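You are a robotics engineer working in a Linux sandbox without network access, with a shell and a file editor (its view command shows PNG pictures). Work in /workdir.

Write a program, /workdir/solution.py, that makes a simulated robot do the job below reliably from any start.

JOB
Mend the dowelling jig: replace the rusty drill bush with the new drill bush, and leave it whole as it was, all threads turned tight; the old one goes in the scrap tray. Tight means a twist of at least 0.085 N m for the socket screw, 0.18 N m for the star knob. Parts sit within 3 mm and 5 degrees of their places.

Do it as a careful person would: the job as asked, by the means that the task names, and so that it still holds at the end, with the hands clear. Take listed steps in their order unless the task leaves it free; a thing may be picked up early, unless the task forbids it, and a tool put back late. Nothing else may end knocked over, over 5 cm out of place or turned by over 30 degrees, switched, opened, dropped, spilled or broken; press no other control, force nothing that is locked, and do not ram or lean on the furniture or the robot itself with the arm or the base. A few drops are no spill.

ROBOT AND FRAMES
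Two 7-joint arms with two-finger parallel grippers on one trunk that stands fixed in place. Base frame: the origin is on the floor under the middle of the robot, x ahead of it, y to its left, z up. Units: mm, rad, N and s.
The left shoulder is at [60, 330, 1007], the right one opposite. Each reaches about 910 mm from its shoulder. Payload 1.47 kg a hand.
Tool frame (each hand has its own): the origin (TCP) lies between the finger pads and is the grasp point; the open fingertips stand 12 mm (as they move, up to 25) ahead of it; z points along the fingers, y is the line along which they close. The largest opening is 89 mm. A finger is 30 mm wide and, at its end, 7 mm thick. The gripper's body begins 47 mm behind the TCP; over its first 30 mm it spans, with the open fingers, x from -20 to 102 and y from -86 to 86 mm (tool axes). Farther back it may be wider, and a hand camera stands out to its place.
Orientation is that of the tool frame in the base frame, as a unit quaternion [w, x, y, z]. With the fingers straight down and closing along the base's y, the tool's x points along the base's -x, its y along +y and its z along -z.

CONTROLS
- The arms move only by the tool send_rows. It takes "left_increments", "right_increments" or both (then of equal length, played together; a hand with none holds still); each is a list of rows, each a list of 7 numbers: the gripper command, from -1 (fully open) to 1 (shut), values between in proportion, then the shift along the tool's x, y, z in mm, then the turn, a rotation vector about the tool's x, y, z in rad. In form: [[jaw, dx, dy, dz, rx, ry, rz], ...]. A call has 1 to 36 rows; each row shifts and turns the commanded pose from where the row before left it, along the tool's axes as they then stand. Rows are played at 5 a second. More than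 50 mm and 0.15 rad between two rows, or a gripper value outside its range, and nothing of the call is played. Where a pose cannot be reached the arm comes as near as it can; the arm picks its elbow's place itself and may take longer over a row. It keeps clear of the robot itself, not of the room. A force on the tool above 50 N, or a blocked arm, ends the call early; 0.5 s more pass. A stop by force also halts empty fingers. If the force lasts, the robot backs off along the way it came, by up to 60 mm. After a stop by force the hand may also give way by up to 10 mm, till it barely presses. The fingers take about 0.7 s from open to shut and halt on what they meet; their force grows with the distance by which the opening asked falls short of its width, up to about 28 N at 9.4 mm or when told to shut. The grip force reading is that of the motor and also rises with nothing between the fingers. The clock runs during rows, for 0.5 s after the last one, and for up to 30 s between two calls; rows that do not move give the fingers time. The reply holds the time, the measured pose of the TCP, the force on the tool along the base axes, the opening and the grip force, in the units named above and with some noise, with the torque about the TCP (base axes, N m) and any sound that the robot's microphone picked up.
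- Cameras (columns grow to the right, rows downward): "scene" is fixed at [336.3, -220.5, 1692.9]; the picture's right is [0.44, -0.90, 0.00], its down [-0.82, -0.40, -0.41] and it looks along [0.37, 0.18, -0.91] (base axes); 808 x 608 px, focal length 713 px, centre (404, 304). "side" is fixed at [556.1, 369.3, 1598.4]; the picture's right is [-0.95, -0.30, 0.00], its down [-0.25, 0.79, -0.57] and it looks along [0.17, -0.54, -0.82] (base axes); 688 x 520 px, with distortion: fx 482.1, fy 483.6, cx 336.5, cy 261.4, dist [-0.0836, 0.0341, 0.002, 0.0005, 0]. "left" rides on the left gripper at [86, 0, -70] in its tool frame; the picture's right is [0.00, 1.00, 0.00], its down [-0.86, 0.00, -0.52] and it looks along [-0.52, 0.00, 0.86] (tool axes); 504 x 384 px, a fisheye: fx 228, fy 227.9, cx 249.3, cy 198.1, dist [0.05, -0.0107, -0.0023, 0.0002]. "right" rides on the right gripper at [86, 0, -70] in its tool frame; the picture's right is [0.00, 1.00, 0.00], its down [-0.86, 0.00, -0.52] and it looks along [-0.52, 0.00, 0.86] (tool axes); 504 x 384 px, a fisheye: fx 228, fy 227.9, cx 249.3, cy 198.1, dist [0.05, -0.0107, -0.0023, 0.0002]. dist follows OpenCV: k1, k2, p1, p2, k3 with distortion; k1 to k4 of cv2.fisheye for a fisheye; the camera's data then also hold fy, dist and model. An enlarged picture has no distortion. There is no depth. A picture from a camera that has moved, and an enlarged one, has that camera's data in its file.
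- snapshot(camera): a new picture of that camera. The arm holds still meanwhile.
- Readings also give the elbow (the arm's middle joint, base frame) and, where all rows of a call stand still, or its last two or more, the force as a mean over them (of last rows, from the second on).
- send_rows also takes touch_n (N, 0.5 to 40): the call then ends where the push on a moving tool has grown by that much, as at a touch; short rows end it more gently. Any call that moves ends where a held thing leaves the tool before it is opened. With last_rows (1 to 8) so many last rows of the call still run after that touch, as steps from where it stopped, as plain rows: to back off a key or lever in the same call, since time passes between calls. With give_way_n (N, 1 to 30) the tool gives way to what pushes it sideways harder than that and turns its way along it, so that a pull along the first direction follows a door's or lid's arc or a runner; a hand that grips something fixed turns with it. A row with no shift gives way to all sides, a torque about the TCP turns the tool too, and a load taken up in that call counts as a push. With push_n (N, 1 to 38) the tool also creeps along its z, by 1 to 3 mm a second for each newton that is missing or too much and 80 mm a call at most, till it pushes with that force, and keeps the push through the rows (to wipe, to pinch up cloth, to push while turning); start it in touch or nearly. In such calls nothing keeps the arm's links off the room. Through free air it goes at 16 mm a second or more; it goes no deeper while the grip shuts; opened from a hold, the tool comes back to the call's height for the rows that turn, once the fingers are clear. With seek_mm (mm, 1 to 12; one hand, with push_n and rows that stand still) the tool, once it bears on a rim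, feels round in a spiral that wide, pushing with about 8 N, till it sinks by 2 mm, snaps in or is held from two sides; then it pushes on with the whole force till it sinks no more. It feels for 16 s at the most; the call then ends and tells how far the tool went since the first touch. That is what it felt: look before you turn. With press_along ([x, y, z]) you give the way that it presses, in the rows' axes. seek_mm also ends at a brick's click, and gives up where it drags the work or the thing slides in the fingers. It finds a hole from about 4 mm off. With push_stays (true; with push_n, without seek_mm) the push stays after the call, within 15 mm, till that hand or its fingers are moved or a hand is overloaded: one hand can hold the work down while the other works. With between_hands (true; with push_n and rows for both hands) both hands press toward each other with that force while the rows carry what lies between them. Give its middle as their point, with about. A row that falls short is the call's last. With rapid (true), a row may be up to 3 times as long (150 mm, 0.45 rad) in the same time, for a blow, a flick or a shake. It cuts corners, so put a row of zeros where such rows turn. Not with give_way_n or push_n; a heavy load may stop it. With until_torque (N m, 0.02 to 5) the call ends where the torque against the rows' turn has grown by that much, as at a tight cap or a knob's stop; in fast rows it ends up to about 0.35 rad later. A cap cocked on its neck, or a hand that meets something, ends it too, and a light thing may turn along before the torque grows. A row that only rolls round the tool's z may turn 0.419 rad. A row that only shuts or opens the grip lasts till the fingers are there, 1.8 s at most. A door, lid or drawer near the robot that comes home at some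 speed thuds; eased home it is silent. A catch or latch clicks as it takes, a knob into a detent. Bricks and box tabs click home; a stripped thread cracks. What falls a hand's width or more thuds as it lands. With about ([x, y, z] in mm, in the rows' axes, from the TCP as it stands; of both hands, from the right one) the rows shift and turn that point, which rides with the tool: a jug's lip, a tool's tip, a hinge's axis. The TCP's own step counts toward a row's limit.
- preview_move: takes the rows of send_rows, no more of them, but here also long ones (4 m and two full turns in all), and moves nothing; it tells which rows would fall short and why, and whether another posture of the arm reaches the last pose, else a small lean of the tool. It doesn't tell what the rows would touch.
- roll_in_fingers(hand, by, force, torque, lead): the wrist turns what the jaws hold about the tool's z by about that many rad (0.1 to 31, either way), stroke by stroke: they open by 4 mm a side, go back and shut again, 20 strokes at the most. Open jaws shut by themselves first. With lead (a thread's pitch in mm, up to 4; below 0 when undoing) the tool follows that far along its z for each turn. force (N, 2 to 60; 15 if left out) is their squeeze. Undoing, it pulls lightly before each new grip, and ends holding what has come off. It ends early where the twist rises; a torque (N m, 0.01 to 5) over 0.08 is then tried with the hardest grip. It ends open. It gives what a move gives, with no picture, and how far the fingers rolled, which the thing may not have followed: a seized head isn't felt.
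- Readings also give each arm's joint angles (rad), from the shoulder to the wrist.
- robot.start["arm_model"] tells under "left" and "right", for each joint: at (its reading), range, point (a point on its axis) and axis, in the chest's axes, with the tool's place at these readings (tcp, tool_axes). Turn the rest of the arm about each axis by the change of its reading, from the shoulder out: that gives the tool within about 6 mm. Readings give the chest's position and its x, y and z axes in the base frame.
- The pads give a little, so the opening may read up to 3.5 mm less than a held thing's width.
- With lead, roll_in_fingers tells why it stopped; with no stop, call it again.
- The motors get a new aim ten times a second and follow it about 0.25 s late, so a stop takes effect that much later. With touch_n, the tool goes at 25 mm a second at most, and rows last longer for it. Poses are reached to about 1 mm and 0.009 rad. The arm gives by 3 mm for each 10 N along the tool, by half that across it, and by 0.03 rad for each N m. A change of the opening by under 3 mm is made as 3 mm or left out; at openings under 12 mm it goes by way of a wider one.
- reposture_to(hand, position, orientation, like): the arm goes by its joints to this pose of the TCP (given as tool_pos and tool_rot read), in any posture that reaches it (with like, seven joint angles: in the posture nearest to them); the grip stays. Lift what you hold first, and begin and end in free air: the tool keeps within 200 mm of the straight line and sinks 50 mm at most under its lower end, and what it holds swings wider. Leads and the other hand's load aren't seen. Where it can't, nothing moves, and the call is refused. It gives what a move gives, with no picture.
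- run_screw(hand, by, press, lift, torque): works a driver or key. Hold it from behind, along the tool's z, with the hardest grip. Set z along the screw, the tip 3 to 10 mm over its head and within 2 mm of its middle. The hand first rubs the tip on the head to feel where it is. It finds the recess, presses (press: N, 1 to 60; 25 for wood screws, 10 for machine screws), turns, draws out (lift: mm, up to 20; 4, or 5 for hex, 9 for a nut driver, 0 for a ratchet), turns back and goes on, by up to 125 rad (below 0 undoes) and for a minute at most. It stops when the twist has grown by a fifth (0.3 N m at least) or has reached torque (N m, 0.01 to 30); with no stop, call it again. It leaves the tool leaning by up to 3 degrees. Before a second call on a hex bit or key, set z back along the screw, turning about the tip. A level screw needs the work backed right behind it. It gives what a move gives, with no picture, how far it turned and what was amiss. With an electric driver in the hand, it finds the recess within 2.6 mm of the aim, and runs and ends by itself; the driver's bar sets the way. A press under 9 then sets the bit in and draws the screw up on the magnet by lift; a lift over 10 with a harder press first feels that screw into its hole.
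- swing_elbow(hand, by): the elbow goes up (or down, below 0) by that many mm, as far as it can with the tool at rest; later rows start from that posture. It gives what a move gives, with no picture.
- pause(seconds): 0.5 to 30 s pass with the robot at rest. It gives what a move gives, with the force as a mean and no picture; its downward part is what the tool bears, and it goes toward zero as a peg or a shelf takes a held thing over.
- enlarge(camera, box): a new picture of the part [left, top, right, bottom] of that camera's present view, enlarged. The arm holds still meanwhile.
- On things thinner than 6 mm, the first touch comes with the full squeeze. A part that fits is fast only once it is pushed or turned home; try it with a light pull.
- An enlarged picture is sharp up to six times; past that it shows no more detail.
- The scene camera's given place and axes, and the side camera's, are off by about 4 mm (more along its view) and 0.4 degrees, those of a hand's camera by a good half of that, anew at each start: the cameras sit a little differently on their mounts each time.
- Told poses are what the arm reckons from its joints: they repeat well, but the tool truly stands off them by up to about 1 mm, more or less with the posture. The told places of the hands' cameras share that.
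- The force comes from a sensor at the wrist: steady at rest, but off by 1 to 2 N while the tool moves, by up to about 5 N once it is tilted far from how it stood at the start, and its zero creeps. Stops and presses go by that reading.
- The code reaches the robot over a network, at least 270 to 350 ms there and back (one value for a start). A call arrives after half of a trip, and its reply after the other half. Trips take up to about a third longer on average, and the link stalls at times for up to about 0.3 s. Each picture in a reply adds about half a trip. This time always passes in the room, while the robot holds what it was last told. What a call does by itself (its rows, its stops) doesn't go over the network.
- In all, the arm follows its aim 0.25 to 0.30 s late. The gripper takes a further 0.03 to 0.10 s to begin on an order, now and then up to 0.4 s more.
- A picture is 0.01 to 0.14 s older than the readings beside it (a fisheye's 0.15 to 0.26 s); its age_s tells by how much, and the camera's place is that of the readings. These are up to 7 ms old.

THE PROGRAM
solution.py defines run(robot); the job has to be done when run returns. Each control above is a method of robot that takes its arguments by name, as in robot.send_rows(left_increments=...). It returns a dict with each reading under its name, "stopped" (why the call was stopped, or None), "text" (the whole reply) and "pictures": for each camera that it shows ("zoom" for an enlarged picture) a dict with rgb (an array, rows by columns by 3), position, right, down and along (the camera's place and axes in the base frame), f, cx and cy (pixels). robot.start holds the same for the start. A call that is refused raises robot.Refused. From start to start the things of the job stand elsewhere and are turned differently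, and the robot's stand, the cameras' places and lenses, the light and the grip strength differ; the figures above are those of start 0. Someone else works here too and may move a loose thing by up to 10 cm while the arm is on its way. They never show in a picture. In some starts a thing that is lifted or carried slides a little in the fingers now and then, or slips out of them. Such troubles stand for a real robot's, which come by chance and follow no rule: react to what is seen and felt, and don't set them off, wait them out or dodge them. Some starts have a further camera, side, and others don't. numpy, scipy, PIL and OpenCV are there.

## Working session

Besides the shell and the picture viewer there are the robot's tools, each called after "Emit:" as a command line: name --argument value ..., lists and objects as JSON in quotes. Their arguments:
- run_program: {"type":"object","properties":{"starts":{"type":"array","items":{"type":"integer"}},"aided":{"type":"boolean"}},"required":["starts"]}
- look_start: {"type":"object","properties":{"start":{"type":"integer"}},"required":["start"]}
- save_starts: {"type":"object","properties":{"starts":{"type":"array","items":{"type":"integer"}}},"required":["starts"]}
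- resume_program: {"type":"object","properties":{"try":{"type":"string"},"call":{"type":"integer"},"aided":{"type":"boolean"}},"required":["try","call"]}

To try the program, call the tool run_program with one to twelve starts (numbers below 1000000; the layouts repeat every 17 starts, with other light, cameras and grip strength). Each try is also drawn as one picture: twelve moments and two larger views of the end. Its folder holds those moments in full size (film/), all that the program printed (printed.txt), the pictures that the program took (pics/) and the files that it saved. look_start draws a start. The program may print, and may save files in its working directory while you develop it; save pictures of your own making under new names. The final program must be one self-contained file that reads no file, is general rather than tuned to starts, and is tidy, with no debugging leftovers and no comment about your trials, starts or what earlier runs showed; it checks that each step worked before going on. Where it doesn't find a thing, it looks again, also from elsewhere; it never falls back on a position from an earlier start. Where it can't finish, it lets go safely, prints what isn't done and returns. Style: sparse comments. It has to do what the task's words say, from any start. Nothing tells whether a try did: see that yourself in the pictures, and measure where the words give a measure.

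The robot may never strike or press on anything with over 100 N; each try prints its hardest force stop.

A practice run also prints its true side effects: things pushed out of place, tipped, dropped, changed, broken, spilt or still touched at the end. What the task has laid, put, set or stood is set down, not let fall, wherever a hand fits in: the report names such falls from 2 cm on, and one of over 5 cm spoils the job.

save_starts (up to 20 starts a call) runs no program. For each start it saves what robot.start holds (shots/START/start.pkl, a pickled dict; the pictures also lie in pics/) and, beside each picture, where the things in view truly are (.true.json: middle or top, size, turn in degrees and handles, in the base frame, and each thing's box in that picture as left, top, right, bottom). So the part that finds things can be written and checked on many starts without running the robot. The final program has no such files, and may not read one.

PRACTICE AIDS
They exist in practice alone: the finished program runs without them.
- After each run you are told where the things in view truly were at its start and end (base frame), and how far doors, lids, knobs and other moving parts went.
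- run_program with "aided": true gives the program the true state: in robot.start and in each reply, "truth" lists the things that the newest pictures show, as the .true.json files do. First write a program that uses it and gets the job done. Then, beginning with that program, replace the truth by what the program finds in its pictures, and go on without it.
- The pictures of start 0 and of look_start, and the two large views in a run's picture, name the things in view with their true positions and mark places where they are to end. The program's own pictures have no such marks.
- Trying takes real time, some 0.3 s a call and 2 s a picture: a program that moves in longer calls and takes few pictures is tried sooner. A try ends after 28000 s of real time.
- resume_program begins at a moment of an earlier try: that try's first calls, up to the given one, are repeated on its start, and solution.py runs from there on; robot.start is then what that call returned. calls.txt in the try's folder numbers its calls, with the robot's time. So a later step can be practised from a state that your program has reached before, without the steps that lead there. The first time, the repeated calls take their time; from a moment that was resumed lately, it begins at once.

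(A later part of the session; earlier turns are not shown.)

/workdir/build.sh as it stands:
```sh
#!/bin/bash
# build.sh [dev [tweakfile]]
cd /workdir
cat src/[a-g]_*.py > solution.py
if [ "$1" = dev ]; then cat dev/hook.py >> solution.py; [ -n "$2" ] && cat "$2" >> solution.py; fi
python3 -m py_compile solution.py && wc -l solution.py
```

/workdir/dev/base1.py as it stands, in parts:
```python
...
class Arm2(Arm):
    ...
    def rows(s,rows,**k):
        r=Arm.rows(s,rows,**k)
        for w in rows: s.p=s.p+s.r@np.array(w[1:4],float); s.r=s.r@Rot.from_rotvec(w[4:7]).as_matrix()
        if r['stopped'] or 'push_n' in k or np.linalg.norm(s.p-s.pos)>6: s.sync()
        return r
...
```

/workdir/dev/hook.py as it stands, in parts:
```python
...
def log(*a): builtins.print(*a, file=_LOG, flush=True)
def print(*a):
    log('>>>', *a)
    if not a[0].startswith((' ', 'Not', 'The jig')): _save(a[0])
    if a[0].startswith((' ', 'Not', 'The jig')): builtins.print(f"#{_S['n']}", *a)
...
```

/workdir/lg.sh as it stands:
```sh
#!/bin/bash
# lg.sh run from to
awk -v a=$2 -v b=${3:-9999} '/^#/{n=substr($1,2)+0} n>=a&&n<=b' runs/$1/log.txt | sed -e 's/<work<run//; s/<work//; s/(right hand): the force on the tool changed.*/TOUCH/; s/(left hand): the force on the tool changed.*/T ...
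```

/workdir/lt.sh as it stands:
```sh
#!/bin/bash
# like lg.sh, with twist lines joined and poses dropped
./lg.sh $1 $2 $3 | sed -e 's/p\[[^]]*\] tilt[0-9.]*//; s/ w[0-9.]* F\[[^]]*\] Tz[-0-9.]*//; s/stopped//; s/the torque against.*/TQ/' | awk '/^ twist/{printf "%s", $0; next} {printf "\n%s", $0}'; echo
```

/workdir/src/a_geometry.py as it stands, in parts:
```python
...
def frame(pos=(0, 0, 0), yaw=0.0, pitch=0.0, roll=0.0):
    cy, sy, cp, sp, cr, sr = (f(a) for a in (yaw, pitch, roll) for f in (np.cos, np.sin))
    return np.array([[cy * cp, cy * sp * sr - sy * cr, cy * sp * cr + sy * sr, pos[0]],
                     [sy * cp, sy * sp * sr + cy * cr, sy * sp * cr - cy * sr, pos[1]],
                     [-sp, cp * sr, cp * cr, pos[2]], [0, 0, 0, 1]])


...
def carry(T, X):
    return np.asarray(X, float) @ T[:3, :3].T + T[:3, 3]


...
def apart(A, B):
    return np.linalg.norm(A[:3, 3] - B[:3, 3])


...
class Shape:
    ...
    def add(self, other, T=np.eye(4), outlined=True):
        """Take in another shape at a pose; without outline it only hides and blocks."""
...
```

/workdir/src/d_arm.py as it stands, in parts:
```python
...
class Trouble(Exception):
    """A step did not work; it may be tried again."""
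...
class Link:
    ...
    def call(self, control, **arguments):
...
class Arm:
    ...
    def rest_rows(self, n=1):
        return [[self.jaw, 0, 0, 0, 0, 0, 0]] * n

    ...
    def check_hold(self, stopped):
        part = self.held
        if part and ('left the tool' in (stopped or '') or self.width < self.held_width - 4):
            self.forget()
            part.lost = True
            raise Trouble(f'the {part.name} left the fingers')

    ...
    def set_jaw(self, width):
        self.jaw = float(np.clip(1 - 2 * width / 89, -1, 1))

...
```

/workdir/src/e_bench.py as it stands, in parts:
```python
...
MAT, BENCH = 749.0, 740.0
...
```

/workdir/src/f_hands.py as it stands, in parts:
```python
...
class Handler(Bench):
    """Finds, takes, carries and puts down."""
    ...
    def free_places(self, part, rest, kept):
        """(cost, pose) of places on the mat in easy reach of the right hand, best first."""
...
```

```bash
cd /workdir && cat > dev/slip.py <<'E'
# practice only: lets held things fall at random moments, and shifts beliefs as if a thing had been moved
def TWEAK(J):
    rng = np.random.default_rng(int(abs(J.link.robot.start['right_tool_pos'][0] * 10 + J.link.robot.start['left_tool_pos'][1] * 1000)) + SALT)
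    hold0, send0, st = Arm.hold, Arm.send, {'left': None, 'done': {}, 'moved': set()}
    def hold(self, part, grip):
        hold0(self, part, grip); st['left'] = None
        if part is not J.body and st['done'].get(part.name, 0) < MOST and rng.random() < CHANCE.get(part.name, CHANCE['*']):
            st['left'] = int(rng.integers(2, ROWS.get(part.name, 30)))
    def send(self, rows, **o):
        if self.held and st['left'] is not None and 'push_n' not in o:
            if st['left'] < len(rows):
                k, st['left'] = st['left'], None; part = self.held
                if k and send0(self, rows[:k], **o): return 'touch'
                st['done'][part.name] = st['done'].get(part.name, 0) + 1
                builtins.print(f"#{_S['n']} INJECT slip {part.name} {carry(part.pose, part.shape.skin)[:, 2].min() - MAT:.0f} over mat"); log('>>>  INJECT slip', part.name)
                self.set_jaw(self.width + 9); self.link.call('send_rows', **{f'{self.name}_increments': np.array(self.rest_rows(2), float).tolist()})
                self.check_hold('left the tool')
            st['left'] -= len(rows)
        return send0(self, rows, **o)
    Arm.hold, Arm.send = hold, send
    approach0 = Handler.approach
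    def approach(self, part, choose):
        root = self.root(part)
        if root.parent is None and not root.lost and root not in st['moved'] and rng.random() < MOVE and root is not J.body:
            spots = [T for _, T in self.free_places(root, root.rests[0], []) if 30 < apart(T, root.pose) < 100]
            if spots:
                T = spots[rng.integers(len(spots))]; d = (T - root.pose)[:3, 3] * [1, 1, 0]; st['moved'].add(root)
                root.pose = frame(d) @ root.pose; builtins.print(f"#{_S['n']} INJECT moved {root.name} {d.round(0)}"); log('>>>  INJECT moved', root.name, d)
        return approach0(self, part, choose)
    Handler.approach = approach
    def search(part, s0=J.search):
        st['searches'] = st.get('searches', 0) + 1
        if st.get('failed', 0) > 1: raise Trouble('no more searching')
        try: s0(part)
        except Trouble: st['failed'] = st.get('failed', 0) + 1; raise
    J.search = search
E
cat > /tmp/s1.py <<'E'
SALT, MOST, MOVE = 1, 1, 0.12
CHANCE = {'*': 0.4, 'hex key': 0.6, 'rusty bush': 0.6}
ROWS = {'hex key': 60, 'keeper plate': 40}
E
cat dev/slip.py >> /tmp/s1.py; ./build.sh dev /tmp/s1.py
```

```text
2345 solution.py
```

Emit:
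run_program --starts '[0,3,4,7,9,11]' --aided true

```text
start 0: the program ran to its end; ended at 1068 s after 448 calls; force stops 0; side effects: none; picture: runs/026_start0/film.png
truly, at the start (base frame, mm): dowelling jig body middle [637.0, -106.0, 782.0], turned -43.0 degrees; drill bush middle [607.0, -91.0, 779.0], turned -43.0 degrees; drill bush middle [662.0, 167.0, 769.0], turned -64.0 degrees; drill bush middle [654.0, -135.0, 779.0], turned -43.0 degrees; keeper plate middle [637.0, -106.0, 792.0], turned -43.0 degrees; stop bar middle [649.0, -93.0, 801.0], turned -43.0 degrees; socket screw middle [589.0, -74.0, 786.0], turned -43.0 degrees; socket screw middle [672.0, -152.0, 786.0], turned -43.0 degrees; star knob middle [649.0, -93.0, 820.0], turned -43.0 degrees; rusty drill bush middle [630.0, -113.0, 779.0], turned -43.0 degrees; scrap tray top [790.0, -350.0, 753.0], turned -90.0 degrees; tee handle hex key middle [633.0, -349.0, 810.0], turned -90.0 degrees; jig repair job board middle [705.0, -100.0, 767.0], turned -90.0 degrees
truly, at the end (base frame, mm): dowelling jig body middle [686.0, -212.0, 782.0], turned 118.0 degrees; drill bush middle [710.0, -235.0, 779.0], turned 120.0 degrees; drill bush middle [578.0, 120.0, 769.0], turned -81.0 degrees; drill bush middle [680.0, -179.0, 779.0], turned 117.0 degrees; keeper plate middle [686.0, -212.0, 792.0], turned 118.0 degrees; stop bar middle [758.0, -257.0, 757.0], turned 64.0 degrees; socket screw middle [722.0, -257.0, 791.0], turned -172.0 degrees; socket screw middle [668.0, -157.0, 791.0], turned 93.0 degrees; star knob middle [728.0, -189.0, 760.0], turned 17.0 degrees; rusty drill bush middle [695.0, -207.0, 779.0], turned 119.0 degrees; scrap tray top [792.0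, -350.0, 753.0], turned -91.0 degrees; tee handle hex key middle [633.0, -350.0, 810.0], turned -90.0 degrees; buffing cloth middle [728.0, -659.0, 759.0], its own corners [[616.0, -683.0, 741.0], [723.0, -680.0, 741.0], [851.0, -581.0, 741.0], [709.0, -714.0, 762.0]], 20% lying open; scrap tray middle [792.0, -350.0, 760.0], turned -91.0 degrees
#95 INJECT slip stop bar 6 over mat
#96   the stop bar left the fingers
#211 INJECT slip keeper plate 69 over mat
#212   the keeper plate left the fingers
#255   the keeper plate is stuck
#368   the socket screw does not come free
#379 INJECT slip hex key 39 over mat
#380   the hex key left the fingers
#447   the jig is not where it was
#447 Not done: take the keeper plate off, tell the rusty bush, scrap the rusty bush, fit the new bush, fit the keeper plate, run the screws down, level the plate, turn the first screw home, turn the second screw home, tighten the first screw, tighten the second screw, put the key back, fit the stop bar, fit and tighten the knob, slide the jig back, take the hands away.

start 3: the program ran to its end; ended at 344 s after 97 calls; force stops 0; side effects: none; picture: runs/026_start3/film.png
truly, at the start (base frame, mm): dowelling jig body middle [656.0, -158.0, 782.0], turned -147.0 degrees; drill bush middle [678.0, -132.0, 779.0], turned -147.0 degrees; drill bush middle [743.0, 171.0, 769.0], turned -42.0 degrees; drill bush middle [624.0, -167.0, 779.0], turned -147.0 degrees; keeper plate middle [656.0, -158.0, 792.0], turned -147.0 degrees; stop bar middle [665.0, -172.0, 801.0], turned -147.0 degrees; socket screw middle [699.0, -119.0, 786.0], turned -147.0 degrees; socket screw middle [603.0, -180.0, 786.0], turned -147.0 degrees; star knob middle [665.0, -172.0, 820.0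], turned -147.0 degrees; rusty drill bush middle [651.0, -149.0, 779.0], turned -147.0 degrees; scrap tray top [790.0, -350.0, 753.0], turned -90.0 degrees; tee handle hex key middle [633.0, -349.0, 810.0], turned -90.0 degrees; jig repair job board middle [705.0, -100.0, 767.0], turned -90.0 degrees
truly, at the end (base frame, mm): dowelling jig body middle [656.0, -158.0, 782.0], turned -147.0 degrees; drill bush middle [677.0, -132.0, 779.0], turned -147.0 degrees; drill bush middle [630.0, 49.0, 769.0], turned -58.0 degrees; drill bush middle [623.0, -167.0, 779.0], turned -147.0 degrees; keeper plate middle [656.0, -158.0, 792.0], turned -147.0 degrees; stop bar middle [665.0, -172.0, 801.0], turned -147.0 degrees; socket screw middle [698.0, -118.0, 786.0], turned -147.0 degrees; socket screw middle [602.0, -180.0, 786.0], turned -147.0 degrees; star knob middle [618.0, -97.0, 760.0], turned 50.0 degrees; rusty drill bush middle [650.0, -149.0, 779.0], turned -147.0 degrees; scrap tray top [790.0, -350.0, 753.0], turned -90.0 degrees; tee handle hex key middle [633.0, -349.0, 810.0], turned -90.0 degrees; buffing cloth middle [728.0, -659.0, 759.0], its own corners [[616.0, -683.0, 741.0], [723.0, -680.0, 741.0], [851.0, -581.0, 741.0], [709.0, -714.0, 762.0]], 20% lying open; scrap tray middle [790.0, -350.0, 760.0], turned -90.0 degrees
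#82 INJECT slip star knob 65 over mat
#83   the star knob left the fingers
#96 INJECT moved star knob [-30.  -4.  -0.]
#96   there is no way to take the star knob
#96   there is no way to take the star knob
#96   there is no way to take the star knob
#96   there is no way to take the star knob
#96 Not done: take the knob off, take the stop bar off, undo the screws, take the keeper plate off, tell the rusty bush, scrap the rusty bush, fit the new bush, fit the keeper plate, run the screws down, level the plate, turn the first screw home, turn the second screw home, tighten the first screw, tighten the second screw, put the key back, fit the stop bar, fit and tighten the knob, slide the jig back, take the hands away.

start 4: the program ran to its end; ended at 1490 s after 574 calls; force stops 0; side effects: none; picture: runs/026_start4/film.png
truly, at the start (base frame, mm): dowelling jig body middle [663.0, -128.0, 782.0], turned -135.0 degrees; drill bush middle [679.0, -98.0, 779.0], turned -135.0 degrees; drill bush middle [782.0, 184.0, 760.0], turned -19.0 degrees; drill bush middle [634.0, -143.0, 779.0], turned -135.0 degrees; keeper plate middle [664.0, -128.0, 792.0], turned -135.0 degrees; stop bar middle [675.0, -140.0, 801.0], turned -135.0 degrees; socket screw middle [697.0, -81.0, 786.0], turned -135.0 degrees; socket screw middle [616.0, -161.0, 786.0], turned -135.0 degrees; star knob middle [675.0, -140.0, 820.0], turned -135.0 degrees; rusty drill bush middle [656.0, -121.0, 779.0], turned -135.0 degrees; scrap tray top [790.0, -400.0, 753.0], turned -90.0 degrees; tee handle hex key middle [633.0, -399.0, 810.0], turned -90.0 degrees; jig repair job board middle [705.0, -150.0, 767.0], turned -90.0 degrees
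truly, at the end (base frame, mm): dowelling jig body middle [660.0, -131.0, 782.0], turned -134.0 degrees; drill bush middle [675.0, -101.0, 779.0], turned -134.0 degrees; drill bush middle [653.0, -124.0, 779.0], turned -92.0 degrees; drill bush middle [631.0, -146.0, 779.0], turned -135.0 degrees; keeper plate middle [660.0, -131.0, 792.0], turned -134.0 degrees; stop bar middle [619.0, -68.0, 757.0], turned -135.0 degrees; socket screw middle [693.0, -83.0, 786.0], turned -44.0 degrees; socket screw middle [613.0, -165.0, 786.0], turned -16.0 degrees; star knob middle [589.0, -229.0, 760.0], turned -48.0 degrees; rusty drill bush middle [790.0, -400.0, 773.0], turned 105.0 degrees; scrap tray top [790.0, -400.0, 753.0], turned -90.0 degrees; buffing cloth middle [730.0, -710.0, 758.0], its own corners [[613.0, -724.0, 741.0], [724.0, -731.0, 741.0], [851.0, -631.0, 741.0], [716.0, -771.0, 757.0]], 21% lying open; tee handle hex key middle [685.0, -303.0, 759.0], turned -95.0 degrees; scrap tray middle [790.0, -400.0, 760.0], turned -90.0 degrees
#405   the right arm did not get there (stopped in row 5 (right hand): the force on the tool changed by as much as was asked; the commanded pose now lies on the row's line, as far along as the tool got)
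#415   the hex key met something over its place
#423   the hex key met something over its place
#431   the hex key met something over its place
#477 INJECT slip hex key 3 over mat
#478   the hex key left the fingers
#513   there is no way to take the hex key
#524 INJECT moved hex key [85.  4.  0.]
#527   the hex key is not where it was
#571   there is no way to take the hex key
#573 Not done: tighten the first screw, tighten the second screw, put the key back, fit the stop bar, fit and tighten the knob, slide the jig back, take the hands away.

start 7: the program ran to its end; ended at 1988 s after 448 calls; force stops 0; side effects: none; picture: runs/026_start7/film.png
truly, at the start (base frame, mm): dowelling jig body middle [688.0, 12.0, 782.0], turned -76.0 degrees; drill bush middle [671.0, 41.0, 779.0], turned -76.0 degrees; drill bush middle [685.0, 138.0, 769.0], turned -2.0 degrees; drill bush middle [686.0, -21.0, 779.0], turned -76.0 degrees; keeper plate middle [688.0, 12.0, 792.0], turned -76.0 degrees; stop bar middle [705.0, 16.0, 801.0], turned -76.0 degrees; socket screw middle [665.0, 65.0, 786.0], turned -76.0 degrees; socket screw middle [692.0, -46.0, 786.0], turned -76.0 degrees; star knob middle [705.0, 16.0, 820.0], turned -76.0 degrees; rusty drill bush middle [679.0, 10.0, 779.0], turned -76.0 degrees; scrap tray top [790.0, -350.0, 753.0], turned -90.0 degrees; tee handle hex key middle [633.0, -349.0, 810.0], turned -90.0 degrees
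truly, at the end (base frame, mm): dowelling jig body middle [650.0, -15.0, 782.0], turned -75.0 degrees; drill bush middle [633.0, 13.0, 779.0], turned -75.0 degrees; drill bush middle [641.0, -17.0, 779.0], turned -5.0 degrees; drill bush middle [649.0, -49.0, 779.0], turned -75.0 degrees; keeper plate middle [677.0, -93.0, 788.0], turned -83.0 degrees; stop bar middle [598.0, -110.0, 757.0], turned -75.0 degrees; socket screw middle [659.0, -42.0, 805.0], turned 167.0 degrees; socket screw middle [673.0, -146.0, 761.0], turned -113.0 degrees; star knob middle [609.0, -220.0, 760.0], turned -52.0 degrees; rusty drill bush middle [787.0, -333.0, 773.0], turned -129.0 degrees; scrap tray top [790.0, -350.0, 753.0], turned -90.0 degrees; tee handle hex key middle [634.0, -349.0, 810.0], turned -90.0 degrees; buffing cloth middle [728.0, -659.0, 759.0], its own corners [[616.0, -683.0, 741.0], [723.0, -680.0, 741.0], [851.0, -581.0, 741.0], [709.0, -714.0, 762.0]], 20% lying open; scrap tray middle [790.0, -350.0, 760.0], turned -90.0 degrees
#91 INJECT slip star knob 53 over mat
#92   the star knob left the fingers
#236 INJECT slip rusty bush 26 over mat
#237   the rusty bush left the fingers
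#249 INJECT slip new bush 19 over mat
#250   the new bush left the fingers
#280 INJECT slip keeper plate 73 over mat
#281   the keeper plate left the fingers
#356   the keeper plate was not found
#435   the keeper plate was not found
#441   no more searching
#447   no more searching
#447 Not done: fit the keeper plate, run the screws down, level the plate, turn the first screw home, turn the second screw home, tighten the first screw, tighten the second screw, put the key back, fit the stop bar, fit and tighten the knob, slide the jig back, take the hands away.

start 9: the program ran to its end; ended at 1380 s after 582 calls; force stops 0; side effects: none; picture: runs/026_start9/film.png
truly, at the start (base frame, mm): dowelling jig body middle [605.0, -185.0, 782.0], turned -95.0 degrees; drill bush middle [598.0, -152.0, 779.0], turned -95.0 degrees; drill bush middle [685.0, 147.0, 769.0], turned -123.0 degrees; drill bush middle [592.0, -216.0, 779.0], turned -95.0 degrees; keeper plate middle [605.0, -185.0, 792.0], turned -95.0 degrees; stop bar middle [622.0, -186.0, 801.0], turned -95.0 degrees; socket screw middle [600.0, -127.0, 786.0], turned -95.0 degrees; socket screw middle [589.0, -240.0, 786.0], turned -95.0 degrees; star knob middle [622.0, -186.0, 820.0], turned -95.0 degrees; rusty drill bush middle [595.0, -184.0, 779.0], turned -95.0 degrees; scrap tray top [790.0, -400.0, 753.0], turned -90.0 degrees; tee handle hex key middle [633.0, -399.0, 810.0], turned -90.0 degrees; jig repair job board middle [705.0, -150.0, 767.0], turned -90.0 degrees
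truly, at the end (base frame, mm): dowelling jig body middle [606.0, -187.0, 782.0], turned -96.0 degrees; drill bush middle [599.0, -155.0, 779.0], turned -95.0 degrees; drill bush middle [596.0, -186.0, 779.0], turned -163.0 degrees; drill bush middle [592.0, -218.0, 779.0], turned -99.0 degrees; keeper plate middle [606.0, -187.0, 792.0], turned -96.0 degrees; stop bar middle [623.0, -189.0, 801.0], turned -96.0 degrees; socket screw middle [602.0, -129.0, 786.0], turned 44.0 degrees; socket screw middle [590.0, -243.0, 786.0], turned -46.0 degrees; star knob middle [623.0, -189.0, 820.0], turned -65.0 degrees; rusty drill bush middle [791.0, -400.0, 773.0], turned -150.0 degrees; scrap tray top [791.0, -400.0, 753.0], turned -90.0 degrees; tee handle hex key middle [637.0, -401.0, 810.0], turned -90.0 degrees; buffing cloth middle [728.0, -709.0, 759.0], its own corners [[616.0, -733.0, 741.0], [723.0, -730.0, 741.0], [851.0, -631.0, 741.0], [709.0, -764.0, 762.0]], 20% lying open; scrap tray middle [791.0, -400.0, 760.0], turned -90.0 degrees
#201 INJECT slip keeper plate 49 over mat
#202   the keeper plate left the fingers
#261 INJECT slip new bush 9 over mat
#262   the new bush left the fingers
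#518 INJECT slip stop bar 55 over mat
#519   the stop bar left the fingers
#582 The jig is mended.

start 11: the program ran to its end; ended at 1489 s after 490 calls; force stops 0; side effects: none; picture: runs/026_start11/film.png
truly, at the start (base frame, mm): dowelling jig body middle [644.0, 41.0, 782.0], turned -83.0 degrees; drill bush middle [630.0, 71.0, 779.0], turned -83.0 degrees; drill bush middle [734.0, 241.0, 769.0], turned 176.0 degrees; drill bush middle [638.0, 8.0, 779.0], turned -83.0 degrees; keeper plate middle [644.0, 41.0, 792.0], turned -83.0 degrees; stop bar middle [661.0, 43.0, 801.0], turned -83.0 degrees; socket screw middle [628.0, 96.0, 786.0], turned -83.0 degrees; socket screw middle [641.0, -17.0, 786.0], turned -83.0 degrees; star knob middle [661.0, 43.0, 820.0], turned -83.0 degrees; rusty drill bush middle [634.0, 39.0, 779.0], turned -83.0 degrees; scrap tray top [790.0, -300.0, 753.0], turned -90.0 degrees; tee handle hex key middle [633.0, -299.0, 810.0], turned -90.0 degrees; jig repair job board middle [705.0, -50.0, 767.0], turned -90.0 degrees
truly, at the end (base frame, mm): dowelling jig body middle [615.0, 30.0, 782.0], turned -85.0 degrees; drill bush middle [603.0, 61.0, 779.0], turned -85.0 degrees; drill bush middle [605.0, 30.0, 779.0], turned 149.0 degrees; drill bush middle [608.0, -2.0, 779.0], turned -85.0 degrees; keeper plate middle [615.0, 31.0, 792.0], turned -85.0 degrees; stop bar middle [589.0, -180.0, 757.0], turned -84.0 degrees; socket screw middle [600.0, 86.0, 786.0], turned 88.0 degrees; socket screw middle [610.0, -27.0, 786.0], turned 72.0 degrees; star knob middle [646.0, -128.0, 761.0], turned -12.0 degrees; rusty drill bush middle [779.0, -277.0, 773.0], turned -131.0 degrees;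 scrap tray top [790.0, -300.0, 753.0], turned -90.0 degrees; buffing cloth middle [728.0, -609.0, 759.0], its own corners [[616.0, -633.0, 741.0], [723.0, -630.0, 741.0], [851.0, -531.0, 741.0], [709.0, -664.0, 762.0]], 20% lying open; scrap tray middle [790.0, -300.0, 760.0], turned -90.0 degrees
#233 INJECT slip rusty bush 26 over mat
#234   the rusty bush left the fingers
#438 INJECT slip hex key 60 over mat
#439   the hex key left the fingers
#489   there is no way to take the hex key
#489   there is no way to take the hex key
#489   there is no way to take the hex key
#489   there is no way to take the hex key
#489 Not done: tighten the first screw, tighten the second screw, put the key back, fit the stop bar, fit and tighten the knob, slide the jig back, take the hands away.
```

```bash
cd /workdir && W=190 ./lg.sh 026_start0 205 275
```

```text
#205 544s r feel<approach<approach<take x7 {'touch_n': 4.0} p[ 637.6 -104.4 807.7] tilt6.1 r 1.15 w63.9 F[ 0.6 -0.8 -0.3] Tz0.0 
#206 546s r shut<take<shift<fetch x1 p[ 638.1 -104.7 807.9] tilt5.9 r 1.15 w52.1 F[ 0.3 0.1 -0.3] Tz0.0 
#207 547s r move<take<shift<fetch x1 p[ 636.4 -106.6 807.8] tilt0.2 r 1.14 w52.1 F[ 1.3 1. -0.4] Tz0.02 
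#208 549s r draw_out<take<shift<fetch x3 {'touch_n': 5} p[ 636.2 -106.5 818.6] tilt0.3 r 1.14 w52.1 F[ 1.6 0.3 -2.5] Tz0.0 
#209 550s r draw_out<take<shift<fetch x3 {'touch_n': 5} p[ 636.2 -106.6 830.6] tilt0.3 r 1.14 w52.1 F[ 0.6 -0.9 -1.8] Tz0.0 
#210 552s r draw_out<take<shift<fetch x3 {'touch_n': 5} p[ 636. -106.7 841.6] tilt0.3 r 1.14 w52.1 F[ 0.6 -0.5 -2. ] Tz0.0 
#211 552s r draw_out<take<shift<fetch x1 {'touch_n': 5} p[ 635.8 -106.5 842.8] tilt0.3 r 1.14 w52.1 F[ 0.9 -0.7 -2. ] Tz-0.01 
>>> INJECT slip keeper plate
#212 554s r draw_out<take<shift<fetch x2 p[ 635.8 -106.5 842.8] tilt0.3 r 1.14 w61.7 F[ 0.7 -0.8 -0.5] Tz0.0 
>>> the keeper plate left the fingers
#213 555s r release<recover<make_safe x1 p[ 635.8 -106.5 842.7] tilt0.3 r 1.14 w61.7 F[ 0.7 -0.7 -0. ] Tz0.01 
#214 557s r move<recover<make_safe x5 p[ 635.3 -106.7 882.5] tilt0.3 r 1.14 w61.7 F[ 0.8 -0.5 -0.6] Tz0.0 
 confirm keeper plate near c[ 635.8 -106.5 827.2] yaw -43.8 tilt 0.2 | err [-1.2 -0.5 35.2] ty -44.0 tilt 7
#215 560s r travel<go<confirm<find x9 p[ 636.6 -106.6 899.2] tilt0.0 r 0.00 w88.3 F[ 0.5 -0.5 -0.2] Tz0.0 
#216 enlarge right [137, 56, 369, 288] confirm<find<find
#217 567s r travel<go<confirm<find x15 p[ 636.5 -106.9 899.1] tilt0.0 r 2.00 w88.3 F[ 0.6 -0.8 0. ] Tz0.0 
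#218 enlarge right [136, 58, 367, 288] confirm<find<find
#219 581s r travel<go<confirm<find x29 p[ 636.1 -106.6 899.5] tilt0.3 r -2.00 w88.3 F[ 0.9 -0.5 0. ] Tz0.0 
#220 enlarge right [133, 51, 369, 287] confirm<find<find
 adopt keeper plate 0.83 c[ 637. -106.4 792.3] yaw -43.4 tilt 4.7 | err [ 0. -0.4 0.3] ty -44.0 tilt 7
 confirm[30] keeper plate True views 3 seated True c[ 637. -106.4 792.3] yaw -43.4 tilt 4.7 | err [ 0. -0.4 0.3] ty -44.0 tilt 7 23.0s
 plan keeper plate right w52 at [ 638. -106. 807.] slope 5 roll 1.14 -> [667. -10. 773.] slope 0 roll 1.24 0.0s
#221 600s r travel<go<approach<approach x24 p[ 638.5 -105.6 868.3] tilt4.7 r 1.13 w63.5 F[ 1. -0.5 -0.5] Tz-0.02 
#222 enlarge right [146, 72, 344, 271] measure<see<approach
 match[31] jig 0.84 moved 0.3 c[ 636.8 -106.4 782.5] yaw -43.8 tilt 0.0 | err [-0.2 -0.4 0.5] ty -43.0 tilt 0
#223 enlarge right [155, 82, 337, 264] refine<approach<approach
 refine[32] keeper plate True 0.95 moved [-0.17 0.34 0.21] c[ 637.2 -106. 792.5] yaw -43.7 tilt 5.7 | err [0.2 0. 0.5] ty -44.0 tilt 7
#224 603s r move<approach<approach<take x2 p[ 639.7 -103.3 832.3] tilt5.8 r 1.16 w63.5 F[ 0.5 -0.7 -0.4] Tz-0.02 
 settled [0.31 0.27 0.45] 
#225 605s r feel<approach<approach<take x7 {'touch_n': 4.0} p[ 638.6 -104.4 806.9] tilt5.8 r 1.15 w63.5 F[ 1.1 -0.9 -0.2] Tz-0.01 
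#226 607s r shut<take<shift<fetch x1 p[ 638.2 -104.7 806.7] tilt5.8 r 1.15 w52.1 F[ 0.9 -0.9 -0.2] Tz-0.02 
#227 608s r move<take<shift<fetch x1 p[ 636.3 -106.4 807.2] tilt0.1 r 1.13 w52.1 F[ 0.8 -0.9 -0.1] Tz0.0 
#228 610s r draw_out<take<shift<fetch x3 {'touch_n': 5} p[ 636.7 -106.2 811.9] tilt0.2 r 1.13 w52.1 F[ 0.5 -0.5 -2.1] Tz0.0 row 3 TOUCH
#229 611s r draw_out<take<shift<fetch x3 p[ 636.5 -106.3 811.6] tilt0.2 r 1.13 w52.1 F[ 0.5 -0.4 -2.1] Tz0.0 
#230 613s r draw_out<take<shift<fetch x3 {'touch_n': 5} p[ 636.7 -106.6 812. ] tilt0.3 r 1.13 w52.1 F[-0.8 -2.1 -2.6] Tz0.01 row 2 TOUCH
#231 614s r draw_out<take<shift<fetch x3 p[ 636.7 -106.6 811.8] tilt0.3 r 1.13 w52.1 F[ 0.3 -2.1 -1.9] Tz0.0 
#232 615s r draw_out<take<shift<fetch x3 {'touch_n': 5} p[ 635.7 -107.8 812.2] tilt0.3 r 1.13 w52.1 F[-2.9 -3.3 -2. ] Tz0.03 row 3 TOUCH
#233 617s r draw_out<take<shift<fetch x3 p[ 635.5 -107.6 812.1] tilt0.3 r 1.13 w52.1 F[-0.2 -3. -1.6] Tz0.02 
#234 618s r draw_out<take<shift<fetch x3 {'touch_n': 5} p[ 634.9 -107.8 812. ] tilt0.2 r 1.13 w52.1 F[-2. -2.4 -2.1] Tz0.0 row 2 TOUCH
#235 620s r draw_out<take<shift<fetch x3 p[ 635. -107.8 812. ] tilt0.3 r 1.13 w52.1 F[-0.4 -1.3 -1.6] Tz0.01 
#236 621s r draw_out<take<shift<fetch x3 {'touch_n': 5} p[ 634.7 -108. 812.3] tilt0.3 r 1.13 w52.1 F[ 0.6 -1.3 -1.7] Tz0.0 row 2 TOUCH
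#237 622s r draw_out<take<shift<fetch x3 p[ 634.4 -108. 811.7] tilt0.3 r 1.13 w52.1 F[ 1. -0.8 -2. ] Tz0.0 
#238 624s r draw_out<take<shift<fetch x3 {'touch_n': 5} p[ 634.5 -108.3 812. ] tilt0.3 r 1.13 w52.1 F[-0.6 -2.3 -2.4] Tz0.07 row 2 TOUCH
#239 625s r draw_out<take<shift<fetch x3 p[ 634.5 -108.3 811.9] tilt0.2 r 1.13 w52.1 F[ 0.1 -2.1 -1.6] Tz0.08 
#240 626s r draw_out<take<shift<fetch x3 {'touch_n': 5} p[ 633.8 -109. 812.2] tilt0.3 r 1.13 w52.1 F[-2.6 -2.7 -2.2] Tz0.02 row 3 TOUCH
#241 628s r draw_out<take<shift<fetch x3 p[ 633.7 -109. 812.1] tilt0.3 r 1.13 w52.1 F[-0.9 -1.5 -1.7] Tz0.01 
#242 629s r draw_out<take<shift<fetch x3 {'touch_n': 5} p[ 633.4 -109.2 812.2] tilt0.1 r 1.13 w52.1 F[-0.6 -1.4 -1.3] Tz0.01 row 2 TOUCH
#243 631s r draw_out<take<shift<fetch x3 p[ 633.3 -109. 811.7] tilt0.3 r 1.13 w52.1 F[ 0.7 -0.9 -1.8] Tz0.01 
#244 632s r draw_out<take<shift<fetch x3 {'touch_n': 5} p[ 632.4 -109.8 811.9] tilt0.2 r 1.13 w52.1 F[-2. -1.9 -2. ] Tz0.04 row 2 TOUCH
#245 633s r draw_out<take<shift<fetch x3 p[ 632.4 -109.8 812.2] tilt0.1 r 1.13 w52.1 F[ 0.1 -1. -2.5] Tz0.03 
#246 635s r draw_out<take<shift<fetch x3 {'touch_n': 5} p[ 632.4 -110.1 812.2] tilt0.1 r 1.13 w52.1 F[-0.5 -1.8 -2.2] Tz0.06 row 3 TOUCH
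#247 636s r draw_out<take<shift<fetch x3 p[ 632. -109.8 811.8] tilt0.3 r 1.13 w52.1 F[ 0.9 -1.1 -1.6] Tz0.01 
#248 638s r draw_out<take<shift<fetch x3 {'touch_n': 5} p[ 631.2 -109.7 812.3] tilt0.1 r 1.13 w52.1 F[ 0.4 -0.3 -4. ] Tz-0.03 row 3 TOUCH
#249 639s r draw_out<take<shift<fetch x3 p[ 631.3 -110. 812.3] tilt0.1 r 1.13 w52.1 F[ 0.4 -0.4 -4.2] Tz-0.02 
#250 640s r draw_out<take<shift<fetch x3 {'touch_n': 5} p[ 631.9 -110.3 826.9] tilt0.0 r 1.13 w52.1 F[ 1. -0.7 -2.9] Tz0.0 
#251 642s r draw_out<take<shift<fetch x3 {'touch_n': 5} p[ 632. -109.7 837.5] tilt0.0 r 1.13 w52.1 F[ 0.8 -1.3 -2. ] Tz-0.03 
#252 644s r draw_out<take<shift<fetch x3 {'touch_n': 5} p[ 631.6 -110. 843.5] tilt0.0 r 1.13 w52.1 F[ 0.6 -0.8 -2.2] Tz-0.01 
#253 646s r move<draw_out<take<shift x10 p[ 635.8 -107.9 807.6] tilt0.2 r 1.13 w52.1 F[-2.8 -3.9 -0.4] Tz0.01 
#254 648s r release<let_go<draw_out<take x1 p[ 635.7 -107.8 807.9] tilt0.0 r 1.13 w63.5 F[ 0.6 -1. -0.5] Tz0.0 
#255 650s r move<withdraw<let_go<draw_out x3 p[ 636.9 -106.1 846. ] tilt0.0 r 1.13 w63.5 F[ 0.8 -0.4 -0.4] Tz-0.01 
>>> the keeper plate is stuck
#256 651s r release<recover<make_safe x1 p[ 636.9 -106.1 845.6] tilt0.0 r 1.13 w63.5 F[ 0.8 -0.4 -0.4] Tz0.0 
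#257 653s r move<recover<make_safe x5 p[ 637. -106. 886.1] tilt0.0 r 1.13 w63.5 F[ 0.8 -1.1 -0.4] Tz0.0 
 confirm keeper plate near c[ 635.9 -108. 793.3] yaw -43.7 tilt 0.2 | err [-1.1 -2. 1.3] ty -44.0 tilt 7
#258 656s r travel<go<confirm<find x9 p[ 635.8 -107.9 898.9] tilt0.3 r 0.00 w88.3 F[ 1. -0.9 -0.3] Tz0.0 
#259 enlarge right [147, 56, 357, 266] confirm<find<find
#260 662s r travel<go<confirm<find x15 p[ 635.5 -107.5 898.5] tilt0.2 r 2.00 w88.3 F[ 0.5 -1.1 -0.6] Tz0.01 
#261 enlarge right [146, 57, 354, 265] confirm<find<find
 adopt keeper plate 0.88 c[ 635.8 -108.3 792.1] yaw -43.6 tilt 2.2 | err [-0.2 -0.3 0.1] ty -44.0 tilt 2
 confirm[34] keeper plate True views 2 seated True c[ 635.8 -108.3 792.1] yaw -43.6 tilt 2.2 | err [-0.2 -0.3 0.1] ty -44.0 tilt 2 9.6s
 plan socket screw right w10 at [584. -71. 824.] slope 2 roll 1.23 -> [584. -71. 824.] slope 2 roll 1.23 0.0s
#262 672s r travel<go<approach<approach x8 p[583.7 -70.9 870. ] tilt2.2 r 1.23 w59.5 F[ 0.9 -0.5 -0.4] Tz-0.01 
#263 enlarge right [117, 0, 349, 232] measure<see<approach
 match[35] jig 0.73 moved 0.2 c[ 636.8 -106.6 782.5] yaw -44.0 tilt 0.0 | err [1.8 1.4 0.5] ty -43.0 tilt 0
#264 enlarge right [224, 159, 274, 210] refine<approach<approach
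 refine[36] socket screw True 0.97 moved [-1.56 -0.31 -0. ] c[586.1 -76.6 790.8] yaw -43.8 tilt 2.2 | err [-0.9 -0.6 -0.2] ty -152.0 tilt 0
#265 675s r move<approach<approach<thread x2 p[582. -71. 832.5] tilt2.2 r 1.23 w14.9 F[ 0.9 -0.9 -0.3] Tz0.0 
 settled [0.47 0.18 0.27] 
#266 677s r feel<approach<approach<thread x3 {'touch_n': 4.0} p[582.1 -70.6 823.6] tilt2.2 r 1.23 w14.9 F[ 0.4 -0.7 -0.5] Tz0.01 
#267 679s r regrip<undo<free_screws<remove_plate x9 p[592.2 -70.5 823.9] tilt2.1 r 2.80 w14.9 F[ 0.6 -0.8 -0. ] Tz0.0 
 twist -0.011 load [ 0.2 -0.1 0.5]
#268 680s r regrip<undo<free_screws<remove_plate x1 p[591. -71.4 824.4] tilt0.3 r 2.79 w14.9 F[ 0.7 -0.5 -0.2] Tz0.01 
 twist 0.011 load [ 0.1 0.3 -0.2]
#269 682s r shut<regrip<undo<free_screws x1 p[591.3 -71.6 824.8] tilt0.3 r 2.79 w8.7 F[ 0.8 -0.8 -0.3] Tz0.01 
 twist 0.009 load [ 0.1 -0. -0.3]
#270 685s r roll<stroke<undo<free_screws x14 p[583.8 -83.8 825. ] tilt0.3 r -0.78 w9.3 F[ 1.5 -1.5 1.9] Tz-0.14 
 twist -0.132 load [ 0.9 -0.7 1.9]
#271 687s r is_free<undo<free_screws<remove_plate x4 p[583.5 -83.8 826.7] tilt0.2 r -0.78 w8.4 F[ 2.2 -0.9 -2.7] Tz0.01 
 twist 0.021 load [ 1.6 -0.1 -2.7]
#272 688s r is_free<undo<free_screws<remove_plate x1 p[583.8 -83.3 825. ] tilt0.2 r -0.78 w8.4 F[ 0.7 -0.9 -0.2] Tz0.0 
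 twist 0.001 load [ 0.1 -0.1 -0.2]
#273 692s r regrip<undo<free_screws<remove_plate x17 p[590.7 -71.8 823.1] tilt0.2 r 2.81 w14.9 F[ 0.4 -0.8 -0.2] Tz0.0 
 twist 0.001 load [-0.2 0. -0.2]
#274 694s r regrip<undo<free_screws<remove_plate x1 p[590.8 -71.7 824.1] tilt0.2 r 2.81 w14.9 F[ 0.6 -0.6 -0.2] Tz0.0 
 twist 0.000 load [0.2 0.2 0. ]
#275 695s r shut<regrip<undo<free_screws x1 p[590.8 -71.7 824.1] tilt0.2 r 2.81 w9.6 F[ 0.7 -0.6 -0.1] Tz0.0 
 twist -0.000 load [0.3 0.2 0.1]
```

View /workdir/runs/026_start0/film.png

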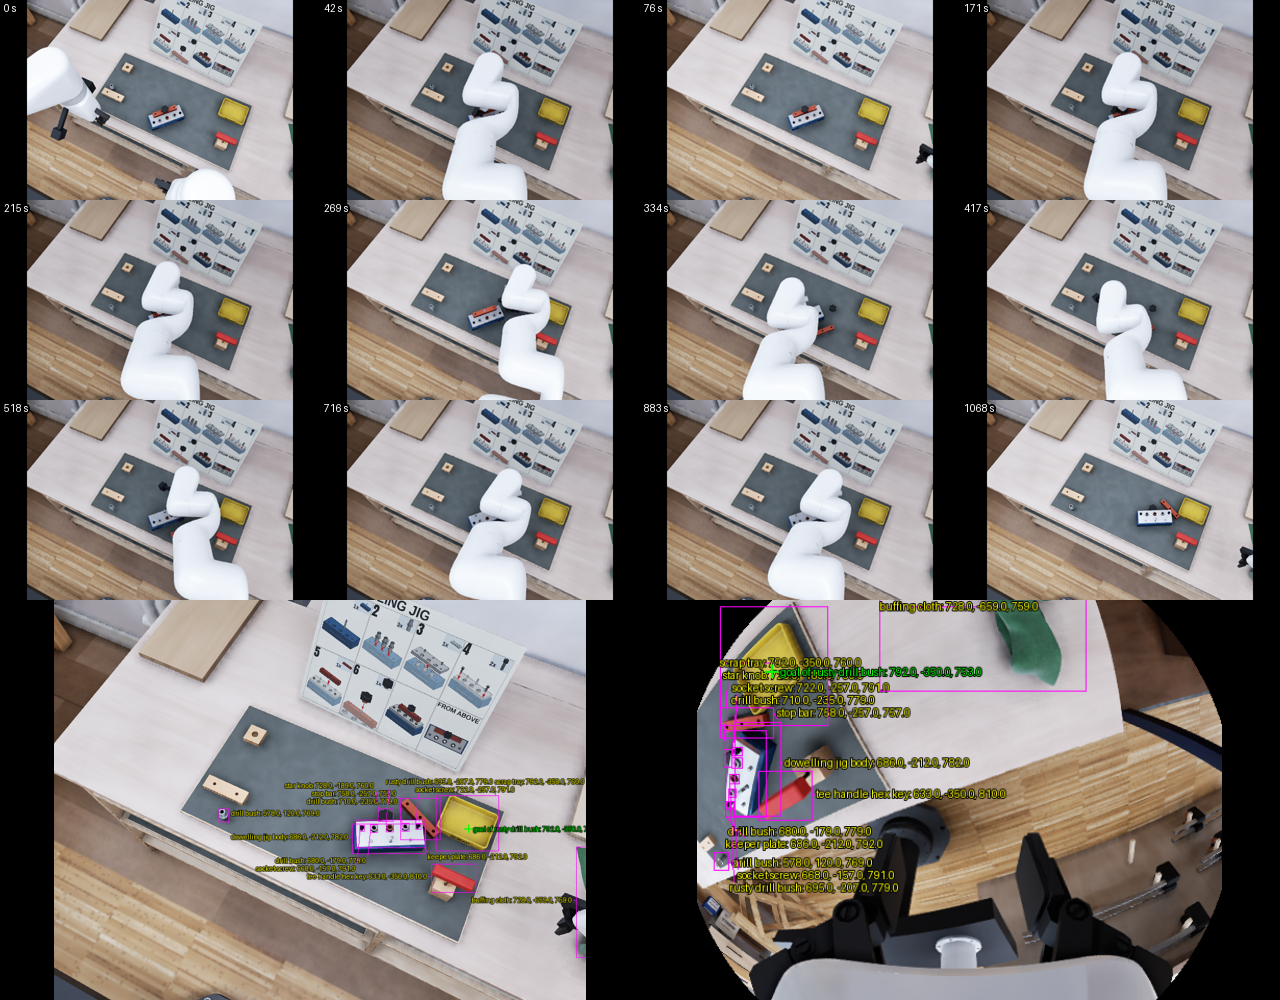

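```bash
cd /workdir && W=150 ./lt.sh 026_start0 276 372 | grep -v "shut<\|regrip.*x1 " | head -90
```

```text
#276 698s r roll<stroke<undo<free_screws x14  r -0.78  twist -0.002 load [1.5 0.9 0.1]
#277 700s r is_free<undo<free_screws<remove_plate x4  r -0.78  twist -0.009 load [0.2 0.3 0.1]
#278 701s r is_free<undo<free_screws<remove_plate x1  r -0.78  twist -0.000 load [0.1 0.3 0. ]
#279 702s r release<free_screws<remove_plate x1  r -0.78 
#280 704s r move<withdraw<free_screws<remove_plate x2  r -0.78 
 plan socket screw right w10 at [ 675. -159. 825.] slope 2 roll 1.04 -> [ 675. -159. 825.] slope 2 roll 1.04 0.0s
#281 708s r travel<go<approach<approach x19  r 1.04 
#282 enlarge right [156, 148, 316, 308] measure<see<approach
 match[37] jig 0.66 moved 0.8 c[ 636.1 -106.2 782.5] yaw -43.3 tilt 0.0 | err [1.1 1.8 0.5] ty -43.0 tilt 0
#283 enlarge right [224, 176, 275, 226] refine<approach<approach
 refine[38] socket screw True 0.89 moved [-0.59 0.24 0. ] c[ 669.2 -154.1 791.1] yaw -43.2 tilt 2.2 | err [-0.8 -0.1 0.1] ty -69.0 tilt 0
#284 711s r move<approach<approach<thread x2  r 1.03 
 settled [-0.32 0.3 -0.48] 
#285 712s r feel<approach<approach<thread x3 {'touch_n': 4.0}  r 1.03 
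#286 715s r regrip<undo<free_screws<remove_plate x10  r 2.81  twist -0.009 load [ 0. -0.1 0. ]
#289 721s r roll<stroke<undo<free_screws x14  r -0.95  twist 0.018 load [0.4 0.1 0.7]
#290 723s r is_free<undo<free_screws<remove_plate x4  r -0.95  twist 0.004 load [ 2.2 -1.2 -2.3]
#291 724s r is_free<undo<free_screws<remove_plate x1  r -0.95  twist 0.010 load [-0.8 -2.1 1.1]
#292 728s r regrip<undo<free_screws<remove_plate x17  r 2.78  twist 0.021 load [ 0. -0.1 0.2]
#295 734s r roll<stroke<undo<free_screws x14  r -0.95  twist 0.005 load [-0.6 0.4 0.3]
#296 736s r is_free<undo<free_screws<remove_plate x4  r -0.95  twist -0.000 load [ 0.1 0.2 -5. ]
#297 737s r is_free<undo<free_screws<remove_plate x1  r -0.95  twist 0.006 load [-1.2 -0.6 -0.3]
#298 742s r regrip<undo<free_screws<remove_plate x17  r 2.79  twist -0.011 load [ 0.1 0.4 -0.1]
#300 746s r roll<stroke<undo<free_screws x14  r -0.96  twist 0.005 load [-0.9 0. 0. ]
#301 748s r is_free<undo<free_screws<remove_plate x4  r -0.95  twist 0.007 load [ 0.3 -0.3 -5.2]
#302 749s r is_free<undo<free_screws<remove_plate x1  r -0.95  twist 0.014 load [-1. -0.6 -0.1]
#303 754s r regrip<undo<free_screws<remove_plate x17  r 2.79  twist 0.009 load [-0.2 0. 0. ]
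#306 760s r roll<stroke<undo<free_screws x14  r -0.96  twist -0.003 load [ 1.9 -0.6 1. ]
#307 761s r is_free<undo<free_screws<remove_plate x4  r -0.95  twist 0.001 load [ 2.5 -1.5 -1.9]
#308 762s r is_free<undo<free_screws<remove_plate x1  r -0.95  twist -0.001 load [-0.8 -2.9 1.2]
#309 767s r regrip<undo<free_screws<remove_plate x17  r 2.78  twist -0.010 load [-0.1 -0.1 -0. ]
#311 772s r roll<stroke<undo<free_screws x14  r -0.96  twist 0.020 load [0.4 1.2 0.5]
#312 773s r is_free<undo<free_screws<remove_plate x4  r -0.96  twist -0.003 load [ 0.5 0.1 -3.9]
#313 774s r is_free<undo<free_screws<remove_plate x1  r -0.96  twist 0.011 load [-2.2 -0.8 -0.1]
#314 779s r regrip<undo<free_screws<remove_plate x17  r 2.79  twist 0.001 load [ 0.2 0. -0.1]
#317 785s r roll<stroke<undo<free_screws x14  r -0.96  twist 0.007 load [2.3 0.4 1.2]
#318 786s r is_free<undo<free_screws<remove_plate x4  r -0.95  twist -0.007 load [ 1.1 -0. -3. ]
#319 788s r is_free<undo<free_screws<remove_plate x1  r -0.95  twist -0.011 load [-1.7 -0.9 0.4]
#320 792s r regrip<undo<free_screws<remove_plate x17  r 2.79  twist 0.001 load [-0.1 -0.2 0.2]
#322 797s r roll<stroke<undo<free_screws x14  r -0.95  twist 0.012 load [-0. 0.6 2.4]
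#323 799s r is_free<undo<free_screws<remove_plate x4  r -0.95  twist 0.004 load [ 1. 0.2 -3.6]
#324 800s r is_free<undo<free_screws<remove_plate x1  r -0.95  twist -0.010 load [-1.8 -0.7 0.3]
#325 804s r regrip<undo<free_screws<remove_plate x17  r 2.78  twist -0.000 load [ 0. 0. -0.3]
#328 810s r roll<stroke<undo<free_screws x14  r -0.96  twist 0.013 load [ 0.3 2.1 -0. ]
#329 812s r is_free<undo<free_screws<remove_plate x4  r -0.95  twist 0.008 load [-0.6 2.3 -3.2]
#330 813s r is_free<undo<free_screws<remove_plate x1  r -0.95  twist -0.001 load [-1. 1.2 0.2]
#331 817s r regrip<undo<free_screws<remove_plate x17  r 2.79  twist 0.009 load [-0. 0.1 0.3]
#333 822s r roll<stroke<undo<free_screws x14  r -0.96  twist 0.006 load [-0.3 1.9 0. ]
#334 824s r is_free<undo<free_screws<remove_plate x4  r -0.96  twist -0.014 load [-0.2 2.5 -3.1]
#335 825s r is_free<undo<free_screws<remove_plate x1  r -0.96  twist -0.011 load [-1.1 1.3 0. ]
#336 830s r regrip<undo<free_screws<remove_plate x17  r 2.79  twist 0.000 load [-0. -0.1 -0.2]
#339 836s r roll<stroke<undo<free_screws x14  r -0.95  twist -0.001 load [ 1.7 -0.1 2.1]
#340 837s r is_free<undo<free_screws<remove_plate x4  r -0.96  twist -0.021 load [ 1.8 -0.2 -2.6]
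#341 839s r is_free<undo<free_screws<remove_plate x1  r -0.95  twist -0.017 load [1.1 0.1 2.7]
#342 844s r regrip<undo<free_screws<remove_plate x17  r 2.79  twist -0.010 load [ 0.1 -0. -0. ]
#344 849s r roll<stroke<undo<free_screws x14  r -0.96  twist 0.010 load [0. 0.1 2.3]
#345 851s r is_free<undo<free_screws<remove_plate x4  r -0.95  twist 0.015 load [ 0.9 0. -3. ]
#346 852s r is_free<undo<free_screws<remove_plate x1  r -0.95  twist -0.000 load [-2. -1. 0.5]
#347 856s r regrip<undo<free_screws<remove_plate x17  r 2.79  twist -0.001 load [-0.3 0.1 0.2]
#349 862s r roll<stroke<undo<free_screws x14  r -0.95  twist 0.011 load [-1.3 1.4 2.2]
#350 863s r is_free<undo<free_screws<remove_plate x4  r -0.96  twist 0.014 load [ 0.1 2.1 -3.1]
#351 864s r is_free<undo<free_screws<remove_plate x1  r -0.96  twist -0.001 load [-2.5 1.8 0. ]
#352 869s r regrip<undo<free_screws<remove_plate x17  r 2.79  twist 0.011 load [ 0.1 -0. -0. ]
#355 875s r roll<stroke<undo<free_screws x14  r -0.96  twist 0.005 load [ 0.8 -0.1 -0.5]
#356 876s r is_free<undo<free_screws<remove_plate x4  r -0.96  twist 0.007 load [ 0.5 -0.1 -5.2]
#357 877s r is_free<undo<free_screws<remove_plate x1  r -0.96  twist 0.001 load [-0.4 -0.8 -0.4]
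#358 882s r regrip<undo<free_screws<remove_plate x17  r 2.79  twist -0.010 load [-0. -0. 0.]
#360 887s r roll<stroke<undo<free_screws x14  r -0.95  twist 0.018 load [-1.4 0. 3. ]
#361 888s r is_free<undo<free_screws<remove_plate x4  r -0.95  twist 0.015 load [-0.1 1.8 -1. ]
#362 890s r is_free<undo<free_screws<remove_plate x1  r -0.95  twist 0.013 load [-1.9 0.6 2.2]
#363 894s r regrip<undo<free_screws<remove_plate x17  r 2.79  twist -0.000 load [-0.1 0. 0. ]
#366 900s r roll<stroke<undo<free_screws x14  r -0.95  twist 0.015 load [0.9 0.4 0.3]
#367 902s r is_free<undo<free_screws<remove_plate x4  r -0.95  twist -0.006 load [ 0.9 -0. -3.7]
#368 903s r is_free<undo<free_screws<remove_plate x1  r -0.95  twist 0.016 load [-1.1 -0.5 -0.3]
>>> the socket screw does not come free
#369 904s r release<recover<make_safe x1  r -0.95 
#370 906s r move<recover<make_safe x5  r -0.95 
 plan hex key right w20 at [ 635. -350. 862.] slope 0 roll 1.53 -> [ 635. -350. 862.] slope 0 roll 1.53 0.0s
#371 912s r travel<go<approach<approach x24  r 1.53 
#372 enlarge right [188, 139, 318, 268] measure<see<approach
 match[39] hex key 1.00 moved 2.0 c[ 634. -349.8 810. ] yaw 89.6 tilt 2.3 | err [ 0. -0.8 -0. ] ty -90.0 tilt 2
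```

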